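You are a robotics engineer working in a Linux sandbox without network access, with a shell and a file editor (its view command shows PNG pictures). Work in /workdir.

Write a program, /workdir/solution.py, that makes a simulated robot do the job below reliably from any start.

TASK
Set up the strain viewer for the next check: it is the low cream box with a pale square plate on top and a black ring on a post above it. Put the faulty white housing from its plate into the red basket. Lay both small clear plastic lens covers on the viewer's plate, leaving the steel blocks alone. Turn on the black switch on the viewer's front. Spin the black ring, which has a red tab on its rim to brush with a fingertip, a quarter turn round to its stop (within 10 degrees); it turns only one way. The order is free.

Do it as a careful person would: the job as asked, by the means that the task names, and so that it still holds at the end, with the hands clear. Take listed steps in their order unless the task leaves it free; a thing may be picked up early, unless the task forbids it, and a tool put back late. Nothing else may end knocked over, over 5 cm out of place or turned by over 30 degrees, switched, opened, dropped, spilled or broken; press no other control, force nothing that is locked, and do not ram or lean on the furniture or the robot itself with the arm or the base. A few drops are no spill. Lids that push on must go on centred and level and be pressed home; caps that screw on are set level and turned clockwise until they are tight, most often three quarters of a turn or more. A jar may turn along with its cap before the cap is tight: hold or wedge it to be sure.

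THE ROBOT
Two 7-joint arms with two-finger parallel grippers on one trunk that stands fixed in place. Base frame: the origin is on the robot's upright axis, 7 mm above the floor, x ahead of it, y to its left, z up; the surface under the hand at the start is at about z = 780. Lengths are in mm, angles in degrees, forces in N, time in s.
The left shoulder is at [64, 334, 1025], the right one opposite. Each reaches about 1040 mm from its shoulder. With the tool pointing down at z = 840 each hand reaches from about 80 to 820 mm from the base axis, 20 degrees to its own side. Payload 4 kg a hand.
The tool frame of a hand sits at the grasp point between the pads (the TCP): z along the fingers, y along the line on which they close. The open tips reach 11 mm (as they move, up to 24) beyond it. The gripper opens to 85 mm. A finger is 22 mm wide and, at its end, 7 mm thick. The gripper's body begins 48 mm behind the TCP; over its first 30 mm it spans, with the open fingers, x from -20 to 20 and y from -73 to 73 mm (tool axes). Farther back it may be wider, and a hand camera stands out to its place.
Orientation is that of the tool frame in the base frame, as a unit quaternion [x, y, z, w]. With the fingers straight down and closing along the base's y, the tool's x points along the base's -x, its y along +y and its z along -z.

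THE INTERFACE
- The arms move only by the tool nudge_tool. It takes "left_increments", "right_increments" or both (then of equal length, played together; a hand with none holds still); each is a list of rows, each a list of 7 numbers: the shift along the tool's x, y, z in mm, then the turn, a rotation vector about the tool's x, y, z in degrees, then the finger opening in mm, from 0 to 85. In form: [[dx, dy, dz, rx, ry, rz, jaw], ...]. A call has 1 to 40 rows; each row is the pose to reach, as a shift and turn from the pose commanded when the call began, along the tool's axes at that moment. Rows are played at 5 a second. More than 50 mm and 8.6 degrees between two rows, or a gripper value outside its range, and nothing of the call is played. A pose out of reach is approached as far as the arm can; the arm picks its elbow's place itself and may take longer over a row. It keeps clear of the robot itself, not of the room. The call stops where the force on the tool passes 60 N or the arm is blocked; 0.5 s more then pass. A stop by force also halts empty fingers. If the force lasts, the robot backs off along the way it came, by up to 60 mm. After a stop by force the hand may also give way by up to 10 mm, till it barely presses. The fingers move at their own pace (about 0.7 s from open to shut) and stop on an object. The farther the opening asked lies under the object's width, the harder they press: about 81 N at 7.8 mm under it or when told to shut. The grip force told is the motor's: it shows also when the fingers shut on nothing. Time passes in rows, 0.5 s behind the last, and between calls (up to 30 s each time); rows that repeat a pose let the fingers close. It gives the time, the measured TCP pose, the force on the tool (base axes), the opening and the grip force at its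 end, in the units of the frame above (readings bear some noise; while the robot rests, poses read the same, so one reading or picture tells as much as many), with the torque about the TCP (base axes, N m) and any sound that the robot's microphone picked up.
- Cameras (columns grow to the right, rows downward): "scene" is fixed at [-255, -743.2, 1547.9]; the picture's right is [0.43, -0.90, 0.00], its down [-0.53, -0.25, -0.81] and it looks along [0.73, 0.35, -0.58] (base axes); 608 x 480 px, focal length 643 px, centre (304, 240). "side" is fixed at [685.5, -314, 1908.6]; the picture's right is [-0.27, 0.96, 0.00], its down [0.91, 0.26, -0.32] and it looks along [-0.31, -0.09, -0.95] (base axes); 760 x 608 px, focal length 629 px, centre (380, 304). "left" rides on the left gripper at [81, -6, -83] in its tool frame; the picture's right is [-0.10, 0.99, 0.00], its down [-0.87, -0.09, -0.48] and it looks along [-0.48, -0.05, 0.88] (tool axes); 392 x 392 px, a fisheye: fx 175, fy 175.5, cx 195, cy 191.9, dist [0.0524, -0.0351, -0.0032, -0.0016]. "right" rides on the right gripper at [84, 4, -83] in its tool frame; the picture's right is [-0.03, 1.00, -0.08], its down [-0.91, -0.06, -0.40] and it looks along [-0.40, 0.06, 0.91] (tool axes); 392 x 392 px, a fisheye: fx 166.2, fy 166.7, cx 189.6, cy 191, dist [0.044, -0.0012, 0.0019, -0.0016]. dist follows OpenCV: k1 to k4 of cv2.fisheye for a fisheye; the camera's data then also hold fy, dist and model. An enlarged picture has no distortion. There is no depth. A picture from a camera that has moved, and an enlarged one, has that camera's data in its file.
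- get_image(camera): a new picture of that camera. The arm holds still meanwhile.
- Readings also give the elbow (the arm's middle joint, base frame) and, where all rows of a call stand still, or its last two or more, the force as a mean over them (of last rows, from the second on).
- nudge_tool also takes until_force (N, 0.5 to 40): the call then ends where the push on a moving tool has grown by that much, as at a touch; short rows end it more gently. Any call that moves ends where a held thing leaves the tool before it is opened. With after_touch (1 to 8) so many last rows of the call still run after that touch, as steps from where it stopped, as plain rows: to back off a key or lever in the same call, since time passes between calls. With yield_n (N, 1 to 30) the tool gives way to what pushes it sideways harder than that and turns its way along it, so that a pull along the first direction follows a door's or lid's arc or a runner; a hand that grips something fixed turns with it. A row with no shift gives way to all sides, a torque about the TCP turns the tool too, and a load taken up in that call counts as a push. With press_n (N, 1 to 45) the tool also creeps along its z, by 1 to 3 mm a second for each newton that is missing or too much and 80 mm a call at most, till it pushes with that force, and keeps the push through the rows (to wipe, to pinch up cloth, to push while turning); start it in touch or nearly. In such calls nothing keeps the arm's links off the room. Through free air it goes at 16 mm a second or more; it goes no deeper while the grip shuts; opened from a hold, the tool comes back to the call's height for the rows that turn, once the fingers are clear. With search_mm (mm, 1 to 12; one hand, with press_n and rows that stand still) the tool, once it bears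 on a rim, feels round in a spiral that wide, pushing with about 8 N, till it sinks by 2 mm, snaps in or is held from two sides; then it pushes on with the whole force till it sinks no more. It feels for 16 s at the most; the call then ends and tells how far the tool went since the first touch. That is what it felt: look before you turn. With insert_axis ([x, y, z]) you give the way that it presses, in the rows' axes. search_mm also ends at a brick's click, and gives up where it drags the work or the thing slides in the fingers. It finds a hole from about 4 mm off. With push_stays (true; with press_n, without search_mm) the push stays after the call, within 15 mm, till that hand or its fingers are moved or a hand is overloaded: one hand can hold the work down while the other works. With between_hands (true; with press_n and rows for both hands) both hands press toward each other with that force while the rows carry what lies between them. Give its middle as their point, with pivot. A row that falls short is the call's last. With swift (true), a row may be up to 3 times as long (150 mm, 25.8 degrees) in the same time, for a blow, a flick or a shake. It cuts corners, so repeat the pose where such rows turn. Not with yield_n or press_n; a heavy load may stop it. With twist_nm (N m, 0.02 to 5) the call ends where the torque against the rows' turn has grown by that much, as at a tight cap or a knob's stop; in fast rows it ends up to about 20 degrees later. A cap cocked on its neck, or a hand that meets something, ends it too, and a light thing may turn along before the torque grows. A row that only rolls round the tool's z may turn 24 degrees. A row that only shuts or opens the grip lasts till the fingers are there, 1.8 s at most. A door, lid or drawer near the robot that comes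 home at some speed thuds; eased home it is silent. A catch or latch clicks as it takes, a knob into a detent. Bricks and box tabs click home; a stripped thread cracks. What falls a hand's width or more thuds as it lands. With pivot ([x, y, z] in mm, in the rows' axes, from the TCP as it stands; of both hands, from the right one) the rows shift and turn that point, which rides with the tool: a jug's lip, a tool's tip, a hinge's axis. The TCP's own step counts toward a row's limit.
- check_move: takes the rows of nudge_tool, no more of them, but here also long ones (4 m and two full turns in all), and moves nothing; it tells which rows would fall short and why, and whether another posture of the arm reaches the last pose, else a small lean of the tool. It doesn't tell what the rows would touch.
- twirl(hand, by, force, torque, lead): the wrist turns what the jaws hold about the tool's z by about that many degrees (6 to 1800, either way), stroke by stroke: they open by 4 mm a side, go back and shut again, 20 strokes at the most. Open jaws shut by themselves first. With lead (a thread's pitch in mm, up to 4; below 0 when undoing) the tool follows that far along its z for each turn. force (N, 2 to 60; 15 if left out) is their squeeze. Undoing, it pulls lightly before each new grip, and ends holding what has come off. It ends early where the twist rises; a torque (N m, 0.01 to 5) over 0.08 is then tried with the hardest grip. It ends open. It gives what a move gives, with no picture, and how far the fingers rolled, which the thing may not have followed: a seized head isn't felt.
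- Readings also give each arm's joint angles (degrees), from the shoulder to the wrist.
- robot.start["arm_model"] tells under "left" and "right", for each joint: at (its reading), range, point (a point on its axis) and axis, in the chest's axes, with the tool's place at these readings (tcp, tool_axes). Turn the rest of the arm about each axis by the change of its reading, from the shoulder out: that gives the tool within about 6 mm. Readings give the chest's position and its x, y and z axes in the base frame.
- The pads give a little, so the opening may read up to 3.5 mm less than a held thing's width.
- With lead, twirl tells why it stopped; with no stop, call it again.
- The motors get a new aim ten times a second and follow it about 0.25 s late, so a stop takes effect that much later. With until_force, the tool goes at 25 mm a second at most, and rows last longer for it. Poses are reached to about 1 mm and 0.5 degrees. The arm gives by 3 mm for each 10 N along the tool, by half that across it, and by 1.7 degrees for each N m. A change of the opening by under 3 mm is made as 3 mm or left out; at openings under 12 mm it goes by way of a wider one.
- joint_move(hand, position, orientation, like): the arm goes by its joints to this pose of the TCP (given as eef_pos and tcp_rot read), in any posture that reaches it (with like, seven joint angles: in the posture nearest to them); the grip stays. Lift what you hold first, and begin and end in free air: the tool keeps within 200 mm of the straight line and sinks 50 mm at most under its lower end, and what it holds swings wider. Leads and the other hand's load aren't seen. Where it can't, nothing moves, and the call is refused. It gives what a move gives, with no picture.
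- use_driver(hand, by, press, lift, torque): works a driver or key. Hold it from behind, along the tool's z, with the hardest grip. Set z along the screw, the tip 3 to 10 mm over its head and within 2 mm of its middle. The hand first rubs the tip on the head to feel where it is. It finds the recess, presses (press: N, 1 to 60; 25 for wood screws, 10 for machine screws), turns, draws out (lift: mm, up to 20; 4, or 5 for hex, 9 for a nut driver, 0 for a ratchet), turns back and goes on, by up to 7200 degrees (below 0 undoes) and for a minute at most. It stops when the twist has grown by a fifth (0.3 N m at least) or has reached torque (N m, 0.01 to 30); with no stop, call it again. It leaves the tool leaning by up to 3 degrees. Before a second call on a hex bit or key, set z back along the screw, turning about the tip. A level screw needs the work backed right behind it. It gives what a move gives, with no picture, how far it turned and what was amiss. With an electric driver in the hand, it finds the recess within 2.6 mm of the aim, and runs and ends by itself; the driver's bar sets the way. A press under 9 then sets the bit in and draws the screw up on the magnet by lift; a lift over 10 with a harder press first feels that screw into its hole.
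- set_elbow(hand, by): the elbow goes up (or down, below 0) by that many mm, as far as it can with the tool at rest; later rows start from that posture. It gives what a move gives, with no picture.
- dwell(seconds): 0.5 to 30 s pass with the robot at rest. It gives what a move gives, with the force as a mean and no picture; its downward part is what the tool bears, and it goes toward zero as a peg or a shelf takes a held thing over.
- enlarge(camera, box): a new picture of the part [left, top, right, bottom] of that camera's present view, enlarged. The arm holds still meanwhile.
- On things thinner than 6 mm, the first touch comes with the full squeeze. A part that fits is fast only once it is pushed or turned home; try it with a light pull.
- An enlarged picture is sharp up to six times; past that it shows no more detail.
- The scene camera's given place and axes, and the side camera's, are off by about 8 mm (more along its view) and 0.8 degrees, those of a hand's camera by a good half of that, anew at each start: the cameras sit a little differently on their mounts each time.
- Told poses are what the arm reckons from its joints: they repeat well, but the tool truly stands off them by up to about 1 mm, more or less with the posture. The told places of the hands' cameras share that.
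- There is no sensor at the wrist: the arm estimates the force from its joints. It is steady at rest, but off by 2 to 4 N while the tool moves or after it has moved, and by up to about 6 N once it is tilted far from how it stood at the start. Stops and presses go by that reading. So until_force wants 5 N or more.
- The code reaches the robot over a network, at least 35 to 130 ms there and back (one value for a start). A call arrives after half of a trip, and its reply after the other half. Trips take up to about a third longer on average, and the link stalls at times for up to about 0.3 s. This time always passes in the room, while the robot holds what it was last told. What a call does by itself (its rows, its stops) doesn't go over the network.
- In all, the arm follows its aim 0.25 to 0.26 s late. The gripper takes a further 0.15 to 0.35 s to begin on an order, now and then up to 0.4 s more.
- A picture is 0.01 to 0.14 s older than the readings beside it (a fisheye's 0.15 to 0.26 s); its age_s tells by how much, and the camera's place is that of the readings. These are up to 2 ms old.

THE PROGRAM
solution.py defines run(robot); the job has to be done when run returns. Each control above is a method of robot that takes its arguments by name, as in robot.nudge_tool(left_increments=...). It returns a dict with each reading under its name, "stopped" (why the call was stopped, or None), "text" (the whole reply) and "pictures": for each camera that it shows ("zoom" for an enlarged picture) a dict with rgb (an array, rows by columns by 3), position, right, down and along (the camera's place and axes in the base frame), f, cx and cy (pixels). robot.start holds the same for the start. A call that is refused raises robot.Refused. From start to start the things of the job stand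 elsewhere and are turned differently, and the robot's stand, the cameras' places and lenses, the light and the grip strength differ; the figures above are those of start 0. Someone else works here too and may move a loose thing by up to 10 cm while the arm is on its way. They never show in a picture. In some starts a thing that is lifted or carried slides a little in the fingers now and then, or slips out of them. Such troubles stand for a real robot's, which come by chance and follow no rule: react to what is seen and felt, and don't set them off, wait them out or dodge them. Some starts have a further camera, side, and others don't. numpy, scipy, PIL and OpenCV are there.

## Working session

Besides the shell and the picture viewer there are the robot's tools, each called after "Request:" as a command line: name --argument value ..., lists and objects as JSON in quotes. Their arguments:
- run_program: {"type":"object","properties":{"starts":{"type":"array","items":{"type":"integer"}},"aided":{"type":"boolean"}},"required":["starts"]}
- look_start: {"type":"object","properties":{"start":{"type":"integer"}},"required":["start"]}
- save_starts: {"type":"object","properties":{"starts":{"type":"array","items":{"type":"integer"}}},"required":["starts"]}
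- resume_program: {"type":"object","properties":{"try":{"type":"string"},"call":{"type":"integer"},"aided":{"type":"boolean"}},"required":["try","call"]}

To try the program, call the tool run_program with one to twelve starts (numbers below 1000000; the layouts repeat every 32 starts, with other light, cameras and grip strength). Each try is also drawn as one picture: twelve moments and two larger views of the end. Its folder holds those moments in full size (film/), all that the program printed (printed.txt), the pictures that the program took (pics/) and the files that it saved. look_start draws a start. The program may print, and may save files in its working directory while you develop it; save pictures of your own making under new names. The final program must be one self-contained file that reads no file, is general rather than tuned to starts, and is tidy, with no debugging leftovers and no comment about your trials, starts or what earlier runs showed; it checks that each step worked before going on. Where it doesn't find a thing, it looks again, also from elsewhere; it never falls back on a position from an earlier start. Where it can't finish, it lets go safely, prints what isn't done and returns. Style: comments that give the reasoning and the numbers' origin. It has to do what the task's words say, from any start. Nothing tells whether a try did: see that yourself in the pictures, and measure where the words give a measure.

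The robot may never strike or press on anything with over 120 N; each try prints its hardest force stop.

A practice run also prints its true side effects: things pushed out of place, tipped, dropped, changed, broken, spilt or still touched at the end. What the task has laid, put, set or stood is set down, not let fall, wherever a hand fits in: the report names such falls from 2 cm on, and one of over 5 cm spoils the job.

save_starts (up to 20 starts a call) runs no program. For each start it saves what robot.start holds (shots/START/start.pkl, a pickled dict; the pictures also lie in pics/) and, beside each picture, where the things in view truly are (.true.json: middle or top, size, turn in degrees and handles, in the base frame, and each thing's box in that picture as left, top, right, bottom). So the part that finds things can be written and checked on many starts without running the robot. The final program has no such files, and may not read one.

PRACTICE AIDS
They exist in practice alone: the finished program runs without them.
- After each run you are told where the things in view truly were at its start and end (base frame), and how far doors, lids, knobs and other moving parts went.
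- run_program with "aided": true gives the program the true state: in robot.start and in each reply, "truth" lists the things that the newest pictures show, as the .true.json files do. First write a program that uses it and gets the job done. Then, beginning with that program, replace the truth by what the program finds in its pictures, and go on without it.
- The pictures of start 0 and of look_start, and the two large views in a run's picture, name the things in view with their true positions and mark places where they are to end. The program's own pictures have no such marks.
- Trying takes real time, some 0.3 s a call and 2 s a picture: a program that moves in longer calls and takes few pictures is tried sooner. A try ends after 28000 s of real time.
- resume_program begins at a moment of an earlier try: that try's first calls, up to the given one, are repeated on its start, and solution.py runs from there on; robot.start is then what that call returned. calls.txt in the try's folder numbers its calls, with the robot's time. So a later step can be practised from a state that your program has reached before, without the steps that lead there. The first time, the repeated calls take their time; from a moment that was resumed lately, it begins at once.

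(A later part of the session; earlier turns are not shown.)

View /workdir/dev/m1.png

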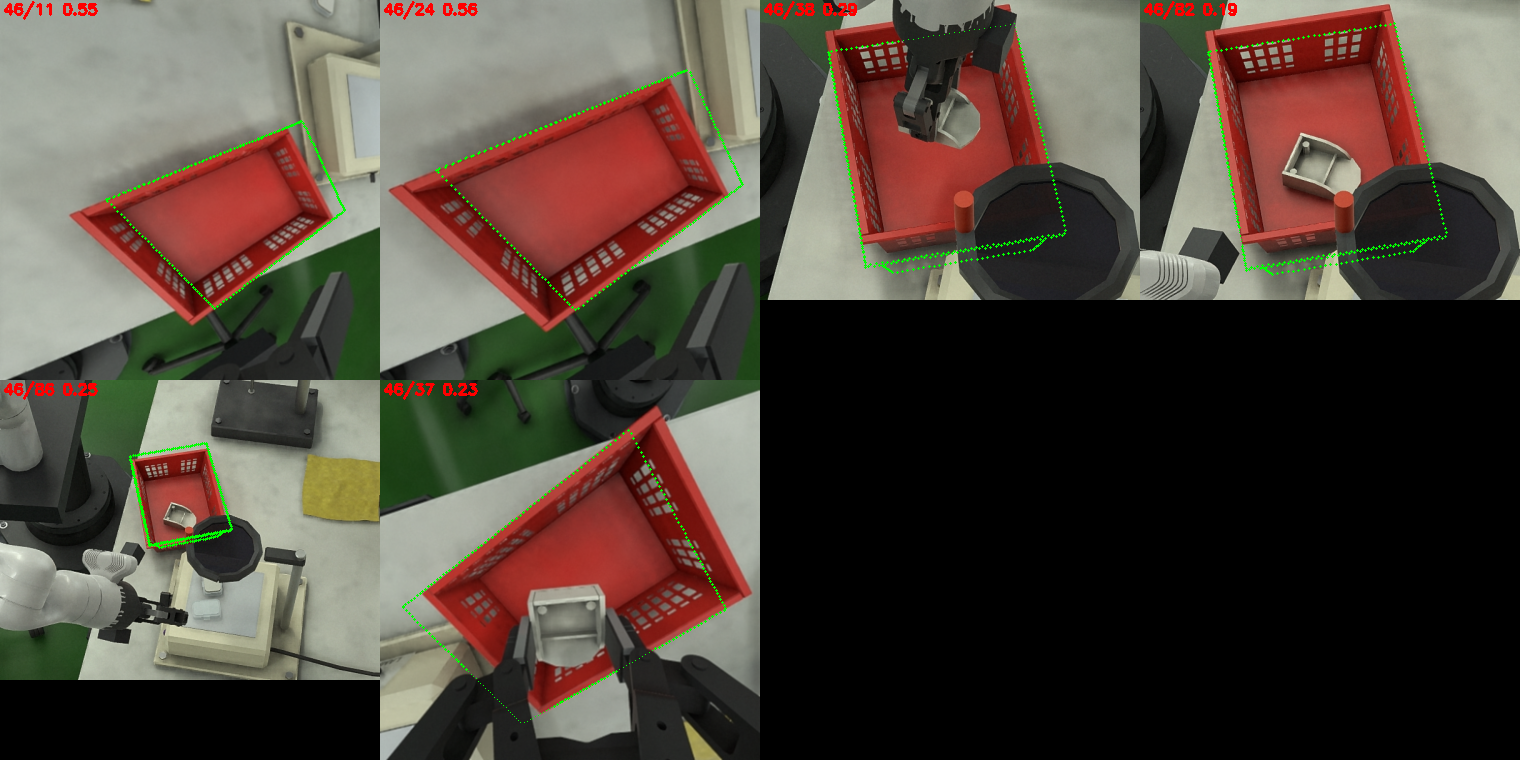

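```bash
cd /workdir/dev; ls; wc -l src/*.py; cat build.sh; cat dbg.py; cat drop.py
```

```text
a.txt
aided.py
b.txt
build.sh
calib.pkl
cb.pkl
cb.png
cb.py
cb_old.pkl
covers.pkl
dbg.py
drop.py
e1.py
e2.py
e3.py
e4.py
ef.py
fake.py
feas.py
fitv.py
lead.py
lib.py
logs.py
m1.png
m2.png
meas.py
meas2.py
mont.py
o1.txt
one.py
probe1.py
probe2.py
rel.py
room.py
rp.py
src
src_015
src_016
st.py
st_fall.txt
st_move.txt
sub.py
t1.py
t2.py
t3.py
t4.py
t5.py
t6.py
t7.py
t8.py
truths.py
v1.py
v2.py
v3.py
v4.py
v5.py
v6.py
v7.py
vis0.py
vt.py
why.py
why2.py
     9 src/00_head.py
    93 src/10_base.py
   152 src/20_arm.py
    73 src/30_shapes.py
   110 src/35_looks.py
   199 src/40_plan.py
   126 src/45_scene.py
   177 src/50_strokes.py
    95 src/55_body.py
   170 src/60_camera.py
   175 src/65_match.py
   136 src/70_eyes.py
   470 src/80_job.py
  1985 total
#!/bin/bash
cd /workdir/dev; cat src/*.py > lib.py; cat lib.py "$@" > ../solution.py


# ---- development tracing ----
import pickle, time
def run(robot):
    np.set_printoptions(precision=1,suppress=True,linewidth=200)
    body=Body(robot); eyes=Eyes(body); job=Job(body,eyes); sc=eyes.scene; LOG=[]; out=open('trace.txt','w'); G=globals()
    T={t['name']:t for t in robot.start.get('truth',[])}
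    def say(*a): print(f"{body.reading['time']:.0f} #{len(LOG)-1}",*a,file=out,flush=True)
    class R:
        Refused=robot.Refused
        def __getattr__(s,n): return getattr(robot,n)
        def enlarge(s,camera,box):
            r=robot.enlarge(camera=camera,box=box); T.update({t['name']:t for t in r.get('truth',[])})
            LOG.append(dict(cam=camera,label='x',box=box,T=dict(T),reading={k:v for k,v in body.reading.items() if k not in('pictures','truth','text','arm_model')},pic={k:v for k,v in r['pictures']['zoom'].items() if k!='rgb'},
              err={k:c.error.copy() for k,c in eyes.cameras.items()},viewer=sc.viewer and tuple(sc.viewer),things=[(t.place and tuple(t.place),t.kind.shapes.index(t.shape)) for t in (sc.basket,sc.housing,*sc.covers)]))
            return r
    body.robot=R(); send=body.send
    def logged(c,**a):
        try: r=send(c,**a)
        except Refusal as e: say('refused',c,str(e)[:150]); raise
        if c=='dwell': return r
        Q=body.reading; H=a.get('hand') or [k for k in a if 'incr' in k][0].split('_')[0]
        dq=np.abs(np.array(a['like'])-Q[H+'_joint angles']).max() if 'like' in a else 0
        snd=[l for l in Q['text'].split('\n') if 'sound' in l or 'out of reach' in l]
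        if r or dq>8 or snd or np.linalg.norm(Q[H+'_ft_force'])>9: say('  !',c,r and r[:90],'F',Q[H+'_ft_force'],'w',Q[H+'_width'],'dq',round(dq),snd)
        return r
    body.send=logged
    SH=[*HOUSING.shapes,*COVER.shapes,BASKET_SHAPE,VIEWER_SHAPE,TAB_SHAPE,SWITCH_SHAPE]
    S=[]; fs=first_sure
    def fs2(batches,least=LIKELY):
        def each():
            for b in batches:
                b=ranked(b)
                if b: S.append(round(float(b[0].score),2)); LOG[-1]['best']=(b[0].score,SH.index(b[0].shape),tuple(b[0].place))
                yield b
        return fs(each(),least)
    G['first_sure']=fs2
    av=align_viewer
    def av2(*a):
        m=av(*a); S.append(round(float(m.score),2)); return m
    G['align_viewer']=av2
    ft=fit_thing; FT=[]
    def ft2(*a):
        m=ft(*a); FT.append(round(float(m.score),2)); LOG[-1]['best']=(m.score,SH.index(m.shape),tuple(m.place)); return m
    G['fit_thing']=ft2
    def err(t):
        if not t.place: return ''
        s=f"{t.kind.name[:4]} at {sc.viewer.to_model(t.place.foot)} yaw {(t.place.yaw-sc.viewer.yaw)%360:.0f} sh {t.kind.shapes.index(t.shape)}"
        C=[d for n,d in T.items() if t.kind.name in n]
        if C:
            d=min(C,key=lambda d:np.linalg.norm(t.place.foot[:2]-d['centre'][:2])); p=t.kind.period
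            s+=f" ERR {t.place.foot-[*d['centre'][:2],d['foot_top_z'][0]]} {(t.place.yaw-d['yaw']+p/2)%p-p/2:.1f} tilt {d['tilt']}"
        return s
    def verr():
        v=sc.viewer
        if not v or 'reject basket' not in T: return ''
        st=T['strain viewer stage']; return f"ERR {v.to_base([0,0,92])-st['top']} {(v.yaw-st['yaw']+90)%360-180:.1f} {v.scale-T['reject basket']['size'][0]/236:.3f}"
    def wrap(o,name,info):
        f=getattr(o,name)
        def g(*a):
            i,j=len(S),len(FT); t0=time.process_time(); r=f(*a); Z=S[i:]; say(name,info(r,*a),(Z if len(Z)<6 else f'{len(Z)} tiles {sorted(Z)[::-1][:4]}') or FT[j:] or '',f'cpu {time.process_time()-t0:.0f}'); return r
        setattr(o,name,g)
    for n in('find_near','find_anywhere','confirm'): wrap(eyes,n,lambda r,t,*a:f'{r} {err(t)}')
    wrap(eyes,'find_viewer',lambda r:f'{r} {verr()}')
    wrap(eyes,'measure_viewer',lambda r,c,d:f'{r} {c.name} {np.array(sc.viewer[:4])} {sc.viewer.scale:.3f} {verr()} cam {c.error}')
    for n in('switch_turn','ring_turn'): wrap(eyes,n,lambda r:f"{r and round(r,1)} true {[T[k]['now'] for k in T if 'now' in T[k]]}")
    wrap(job,'plan_transfer',lambda r,t,s:r and f'{r.cost:.1f} tilt {np.degrees(np.arccos(-r.grip.take[2,2])):.0f} w {r.grip.width:.0f}')
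    wrap(job,'plan_push',lambda r,t:sc.viewer.to_model(r[1].foot))
    wrap(job,'stroke',lambda r,*a:f'{r:.1f}')
    wrap(body,'set_jaw',lambda r,arm,o:f'{o:.1f} {body.width(arm)}')
    try: job.run()
    finally: pickle.dump(dict(log=LOG,start={k:v for k,v in robot.start.items()}),open('log.pkl','wb')); out.close()


# ---- development only: let each thing fall once, somewhere on its first carry ----
_travel=Job.travel; _done=set()
def travel(self,planner,options,toll=None):
    if toll and self.cur not in _done:
        rg=np.random.default_rng([len(_done),int(abs(self.scene.viewer.x*1000))]); _done.add(self.cur); route=planner.route
        def cut(*a):
            way=route(*a)
            if not way: return way
            L=np.cumsum([0,*np.abs(np.diff(way,axis=0)).max(1)]); s=rg.uniform(0.1,1)*L[-1]; i=np.searchsorted(L,s)
            return [*way[:i],way[i-1]+(way[i]-way[i-1])*(s-L[i-1])/(L[i]-L[i-1])]
        planner.route=cut; _travel(self,planner,options,toll)
        j=self.body.jaw[self.arm]; self.body.set_jaw(self.arm,j+14); self.body.set_jaw(self.arm,j)
        raise Trouble(f'TEST DROP {self.cur.kind.name} at {self.scene.viewer.to_model(self.body.tool(self.arm)[:3,3]).round()}')
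    return _travel(self,planner,options,toll)
Job.travel=travel; _carry=Job.carry
def carry(self,thing,*a): self.cur=thing; return _carry(self,thing,*a)
Job.carry=carry
```

```bash
cd /workdir/dev; cat src/00_head.py src/10_base.py src/20_arm.py src/30_shapes.py
```

```text
"""Set up the strain viewer: the faulty housing goes into the red basket, both lens covers are laid on
the plate, the ring is brushed round to its stop and the switch is turned on.

The fixed camera finds the viewer roughly. The nearer arm's camera then measures it from several
sides, which also calibrates the cameras; the loose things are found by matching their outlines.
Every move is planned against a block model of the workplace, every approach stops at a touch,
and every step ends with a look at whether it has worked.
"""

import itertools
from collections import namedtuple
from functools import cached_property, partial

import cv2
import numpy as np
from scipy.ndimage import gaussian_filter1d
from scipy.sparse.csgraph import dijkstra
from scipy.spatial import ConvexHull
from scipy.spatial.transform import Rotation

# ----------------------------------------------------------------------------------------------
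# Geometry helpers. Lengths are in mm; a pose is a 4 x 4 matrix in the base frame.
# ----------------------------------------------------------------------------------------------

EX, EY, EZ = np.eye(3)


def unit(v):
    v = np.asarray(v, float)
    return v / (np.linalg.norm(v, axis=-1, keepdims=True) + 1e-12)


def spin(axis, degrees):
    return Rotation.from_rotvec(unit(axis) * np.radians(degrees)).as_matrix()


def heading(degrees):
    return np.array([np.cos(np.radians(degrees)), np.sin(np.radians(degrees)), 0.0])


def pose(axes, origin):
    out = np.zeros(np.shape(axes)[:-2] + (4, 4))
    out[..., :3, :3], out[..., :3, 3], out[..., 3, 3] = axes, origin, 1.0
    return out


def tool_pose(y, z, origin):
    """The tool with its fingers along z, closing along y."""
    return pose(np.column_stack([np.cross(y, z), y, z]), origin)


def told_pose(picture):
    return pose(np.column_stack([picture[k] for k in ("right", "down", "along")]), picture["position"])


def shifted(frame, by):
    return pose(frame[:3, :3], frame[:3, 3] + by)


def apply(frame, points):
    return np.asarray(points, float) @ frame[:3, :3].T + frame[:3, 3]


def corners(low, high):
    return np.array(list(itertools.product(*zip(low, high))), float)


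def degrees_apart(a, b):
    """The angle between two poses' axes."""
    return np.degrees(np.arccos(np.clip(((a[:3, :3] * b[:3, :3]).sum() - 1) / 2, -1, 1)))


class Place(namedtuple("Place", "x y z yaw scale pitch roll", defaults=(0.0, 0.0))):
    """Where a thing is: the middle of its foot, its turn (degrees) and its size against the model."""

    @property
    def foot(self):
        return np.array(self[:3])

    @property
    def axes(self):
        return Rotation.from_euler("ZYX", [self.yaw, self.pitch, self.roll], degrees=True).as_matrix()

    @property
    def level(self):
        """Its pose, without any pitch and roll."""
        return pose(spin(EZ, self.yaw), self.foot)

    def moved(self, by):
        return Place(*(self.foot + by), *self[3:])

    def to_base(self, points):
        return self.scale * np.asarray(points, float) @ self.axes.T + self.foot

    def to_model(self, points):
        return (np.asarray(points, float) - self.foot) @ self.axes / self.scale


class Trouble(Exception):
    """A step didn't work; the message says why."""


# ----------------------------------------------------------------------------------------------
# The arm: kinematics from robot.start["arm_model"], and its outline as spheres.
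# ----------------------------------------------------------------------------------------------

PAD_HALF = 11.0       # half of a finger's 22 mm
WIDE_OPEN = 85.0
# The whole hand and wrist in a few generous spheres: rows of x, y, z, radius in the tool frame.
HAND_BULK = np.array([(0, 0, -15, 65), (0, 0, -70, 75), (40, 0, -130, 80), (0, 0, -220, 50), (0, 0, -300, 65)], float)


def tip_reach(opening):
    """How far the tips stand beyond the TCP. The fingers swing on 57 mm links, which gives the
    stated 11 mm when open and 24 mm when shut."""
    return np.sqrt(57.15 ** 2 - (opening / 2 - 5.5) ** 2) - 32.5


def finger_spheres(opening):
    """The pads and their backing, true to size."""
    tip, y = tip_reach(opening), opening / 2
    one = [(x, y + 3.5, tip - back, 3.5) for x in (-8, 8) for back in (3, 12, 22, 33)]
    one += [(0, y + 3.5, tip - 3, 3.5)] + [(0, y + 7, tip - back, 7) for back in (11, 22, 33)]
    return np.vstack([one, np.array(one) * [1, -1, 1, 1]])


def body_spheres(opening, camera):
    """The rest of the hand, read off pictures of it and made about 2 mm too large."""
    tip, y = tip_reach(opening), opening / 2
    outer, crank = np.array([y + 25, tip - 51]), np.array([56 + opening / 12, -63 - opening / 3.6])
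    side = [(x, y + 7.5, tip - 46, 9) for x in (-8, 8)]                                   # knuckles
    side += [(x, *(outer + t * (crank - outer)), 10) for x in (-6, 6) for t in (0, 0.5, 1)]  # outer links
    side += [(0, y / 2 + 10, tip / 2 - 63, 20), (0, 22, -82, 22)]                         # palm
    side += [(*(26 * heading(a))[:2], -113, 15) for a in (22, 67, 113, 158)]              # the body's rim
    side += [(-46, 14, z, 11) for z in (-90, -112)]                 # box on the side away from the camera
    side += [(x, y, -151, 16) for x, y in ((42, 35), (62, 35), (62, 12))]    # white module behind the camera
    middle = [(0, 0, z, 40) for z in range(-130, -221, -18)] + [(-40, 0, -101, 16), (55, 0, -115, 12)]
    cube = apply(camera, list(itertools.product((-7, 7), (-7, 7), (-23, -9))))     # 26 mm, behind the lens
    return np.vstack([side, np.array(side) * [1, -1, 1, 1], middle, np.column_stack([cube, np.full(8, 9.5)])])


class Arm:
    """Joint angles are in radians here; every method works on many postures at once."""

    def __init__(self, hand, start):
        model = start["arm_model"][hand]
        chest = pose(np.transpose(start["chest axes"]), start["chest position"])
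        self.hand = hand
        self.at = np.radians(model["at"])
        self.low, self.high = np.radians(model["range"]).T
        self.points = apply(chest, model["point"])
        self.axes = unit(np.array(model["axis"]) @ chest[:3, :3].T)
        tool_axes = Rotation.from_matrix(np.transpose(model["tool_axes"])).as_matrix()
        self.tool = chest @ pose(tool_axes, model["tcp"])
        # With all joints at zero the arm stands straight up and its axes lie along z and y in turn.
        tool, points, axes = (a[0] for a in self.forward(np.zeros(7)))
        self.signs = np.sign(axes[:, 1] + axes[:, 2])
        self.zero_axes = tool[:3, :3]
        self.shoulder = np.array([*points[0, :2], points[1, 2]])
        self.upper, self.fore, self.wrist = np.diff([*points[1::2, 2], tool[2, 3]])
        self.camera = np.linalg.inv(self.read_pose(start)) @ told_pose(start["pictures"][hand])

    def read_pose(self, reading):
        axes = Rotation.from_quat(reading[self.hand + "_tcp_rot"]).as_matrix()
        return pose(axes, reading[self.hand + "_eef_pos"])

    def read_joints(self, reading):
        return np.radians(reading[self.hand + "_joint angles"])

    def forward(self, q):
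        """The tool's pose, and each joint's point and axis."""
        q = np.atleast_2d(q) - self.at
        points, axes = np.empty((2, len(q), 7, 3))
        turned, shift = np.tile(np.eye(3), (len(q), 1, 1)), np.zeros((len(q), 3))
        for i in range(7):
            points[:, i], axes[:, i] = turned @ self.points[i] + shift, turned @ self.axes[i]
            k, angle = np.cross(np.eye(3), self.axes[i]), q[:, i, None, None]
            turned = turned @ (np.eye(3) + np.sin(angle) * k + (1 - np.cos(angle)) * (k @ k))
            shift = points[:, i] - turned @ self.points[i]
        return pose(turned, shift) @ self.tool, points, axes

    def follow(self, q, goals, rounds=4):
        """The postures that reach the goals with the least joint motion, and whether they do.
        Turns are weighed by the hand's length, 300 mm."""
        for round_ in range(rounds + 1):
            tool, points, axes = self.forward(q)
            turn = np.cross(tool[:, :3, :3], goals[:, :3, :3], axis=1).sum(2) / 2
            error = np.hstack([goals[:, :3, 3] - tool[:, :3, 3], 300 * turn])
            if round_ == rounds:
                return q, np.linalg.norm(error, axis=1) < 2.0
            effect = np.concatenate([np.cross(axes, tool[:, None, :3, 3] - points), 300 * axes], axis=2)
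            normal = effect.transpose(0, 2, 1) @ effect + 25 * np.eye(6)
            q = q + np.clip((effect @ np.linalg.solve(normal, error[..., None]))[..., 0], -0.5, 0.5)

    def slack(self, q):
        """Degrees left to the nearest joint limit."""
        return np.degrees(np.minimum(q - self.low, self.high - q).min(-1))

    def wrist_offset(self, goals):
        return goals[..., :3, 3] - self.wrist * goals[..., :3, 2] - self.shoulder

    def may_reach(self, goals):
        """The elbow's limit of 145 degrees keeps the wrist some 245 mm from the shoulder."""
        distance = np.linalg.norm(self.wrist_offset(goals), axis=-1)
        return (distance > 250) & (distance < self.upper + self.fore - 3)

    def postures(self, goals):
        """All ways to reach each goal: the elbow swung round in steps, the shoulder and the wrist
        flipped or not. The closed form leaves out the links' small offsets; follow() adds them."""
        swings = np.radians(np.arange(-90, 91, 22.5))
        index = np.repeat(np.arange(len(goals)), len(swings))
        swing = np.tile(swings, len(goals))[:, None]
        offset = self.wrist_offset(goals[index])
        distance, way = np.linalg.norm(offset, axis=1, keepdims=True), unit(offset)
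        along = (distance ** 2 + self.upper ** 2 - self.fore ** 2) / (2 * distance)
        up = unit(EZ - way * way[:, 2:])
        out = np.cos(swing) * up + np.sin(swing) * np.cross(way, up)
        elbow = way * along + out * np.sqrt(np.maximum(self.upper ** 2 - along ** 2, 1))
        upper, fore = unit(elbow), unit(offset - elbow)
        hinge = unit(np.cross(upper, fore)) * self.signs[3]
        bend = np.arccos(np.clip((upper * fore).sum(1), -1, 1)) * self.signs[3]

        def ball_joint(m):
            angles = np.column_stack([np.arctan2(m[:, 1, 2], m[:, 0, 2]), np.arccos(np.clip(m[:, 2, 2], -1, 1)),
                                      np.arctan2(m[:, 2, 1], -m[:, 2, 0])])
            return angles, angles * [1, -1, 1] + [np.pi, 0, np.pi]

        shoulders = ball_joint(np.stack([np.cross(hinge, upper), hinge, upper], axis=2))
        to_fore = np.stack([np.cross(hinge, fore), hinge, fore], axis=1)
        wrists = ball_joint(to_fore @ goals[index, :3, :3] @ self.zero_axes.T)
        q = np.vstack([np.column_stack([s, bend, w]) for s in shoulders for w in wrists]) * self.signs
        q, index = (q + np.pi) % (2 * np.pi) - np.pi, np.tile(index, 4)
        inside = self.slack(q) > 0
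        return q[inside], index[inside]

    def link_spheres(self, tool, points, axes):
        """Centres and radii along the upper arm, the forearm and the wrist. The links are 90 mm
        thick, more at the hinges; the radii allow for an elbow that picks its own place."""
        shoulder, elbow, wrist = points[:, 1], points[:, 3], points[:, 5]
        spheres = [(shoulder + t * (elbow - shoulder), 62) for t in (0.2, 0.4, 0.6, 0.8)]
        spheres += [(elbow + side * axes[:, 3], 70) for side in (-30, 30)]
        spheres += [(elbow + t * (wrist - elbow), 60) for t in (0.22, 0.42, 0.62, 0.82)]
        spheres += [(wrist + side * axes[:, 5], 55) for side in (-25, 25)]
        spheres += [(wrist + ahead * tool[:, :3, 2], radius) for ahead, radius in ((35, 60), (65, 50))]
        return np.stack([s[0] for s in spheres], axis=1), np.array([s[1] for s in spheres], float)

    def outline(self, reading, hand=HAND_BULK):
        """The whole arm as it stands, as rows of x, y, z, radius in the base frame."""
        hand = np.column_stack([apply(self.read_pose(reading), hand[:, :3]), hand[:, 3]])
        centres, radii = self.link_spheres(*self.forward(self.read_joints(reading)))
        column = [(*(self.shoulder - down * EZ), 65) for down in (0, 80, 160, 240)]
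        return np.vstack([column, np.column_stack([centres[0], radii]), hand])


# ----------------------------------------------------------------------------------------------
# Shapes. They were measured on rectified pictures and are given at the workplace's middle size;
# the whole workplace is up to 8 percent larger or smaller, and that factor is found with the
# viewer. The viewer's frame: origin on the bench under the plate's middle, x from its front to
# its back, z up.
# ----------------------------------------------------------------------------------------------

BENCH_HEIGHT = 820.0
BENCH = (-260.0, -300.0, 470.0, 780.0)     # the top from its edges to the upstand and the light booth
FOOT_TOP, BOX_TOP, PLATE_TOP = 14.0, 90.0, 92.0
RING_MIDDLE = np.array([-5.0, 0.0, 283.0])
RING_TOP, TAB_TOP, TAB_ORBIT, TAB_RADIUS = 291.0, 325.0, 60.0, 7.2
SWITCH_HUB = np.array([-108.0, 0.0, 52.0])  # where the paddle leaves its collar
PADDLE_THICKNESS = 10.0
LEAD = [(100, -70, 48), (135, -71, 44), (160, -72, 40), (180, -74, 37), (200, -75, 35), (220, -76, 32),
        (240, -78, 30), (303, -80, 29), (360, -78, 41), (415, -74, 60), (470, -70, 78)]     # 6.6 mm thick
BASKET_FLOOR = 4.0
WALL, RIB_TOP = 3.0, 10.0     # the housing's wall thickness, and the height of the rib across its floor

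# What the arm keeps off: name, lowest corner, highest corner and the radius of the upright edges.
# The viewer is bolted to the bench, so the other fixtures are given in its frame too.
FIXTURES = [
    ("bench", (-260, -300, -800), (490, 2500, 0), 0),
    ("box", (-100, -100, 0), (100, 100, PLATE_TOP), 0),
    ("foot", (-120, -120, 0), (160, 120, 17), 0),
    ("post", (115, -10, 0), (135, 10, 300), 10),
    ("post", (65, -12, 275), (135, 12, 290), 0),
    ("ring", (-72, -67, 275), (62, 67, RING_TOP), 67),
    ("switch", (-129, -14, 38), (-100, 14, 66), 0),
    *(("lead", np.minimum(a, b) - 3.3, np.maximum(a, b) + 3.3, 0) for a, b in zip(LEAD, LEAD[1:])),
    ("gauge", (-100, 470, 0), (140, 630, 40), 0),
    ("gauge", (-55, 510, 0), (135, 590, 355), 0),
    ("steel blocks", (340, 440, 0), (450, 660, 35), 0),
    ("light booth", (-20, 780, 0), (470, 1500, 530), 0),
    ("upstand", (465, -305, 0), (600, 2500, 160), 0),
    ("window sill", (470, 200, 0), (600, 2500, 1500), 0),
    ("wall", (545, -2500, -800), (900, 2500, 1500), 0),
    ("second bench", (-2500, -1500, -800), (-470, -470, 10), 0),
    ("second bench", (-2500, -1500, 0), (-520, -560, 700), 0),
]

# The robot's own stand in the base frame, 20 mm too large: beam, mast and head.
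STAND = [
    ("stand", (-110, -490, 0), (195, 490, 760), 0),
    ("stand", (-90, -55, 740), (20, 55, 1500), 30),
    ("stand", (-160, -150, 1440), (100, 150, 1800), 30),
]


def tab_position(turn):
    """The tab points to the viewer's front at 0 and goes round anticlockwise, seen from above."""
    return RING_MIDDLE * [1, 1, 0] - TAB_ORBIT * heading(turn)


def tab_block(turn):
    x, y, _ = tab_position(turn)
    return [("tab", (x - 8, y - 8, RING_TOP), (x + 8, y + 8, TAB_TOP), 8)]


def solid_block(name, size):
    return [(name, size * [-0.5, -0.5, 0], size * [0.5, 0.5, 1], 5)]


def basket_blocks():
    """The walls flare from a floor of 190 x 130 to the rim; each is taken as three steps."""
    blocks = [("basket floor", (-95, -65, 0), (95, 65, BASKET_FLOOR), 0)]
    for low, high, inner, outer in ((0, 20, 0, 12), (20, 40, 5, 17), (40, 61, 10, 23)):
        x0, x1, y0, y1 = 95 + inner, 95 + outer, 65 + inner, 65 + outer
        for a, b in (((x0, -y1), (x1, y1)), ((-x1, -y1), (-x0, y1)), ((-x1, y0), (x1, y1)), ((-x1, -y1), (x1, -y0))):
            blocks.append(("basket", (*a, low), (*b, high), 0))
    return blocks
```

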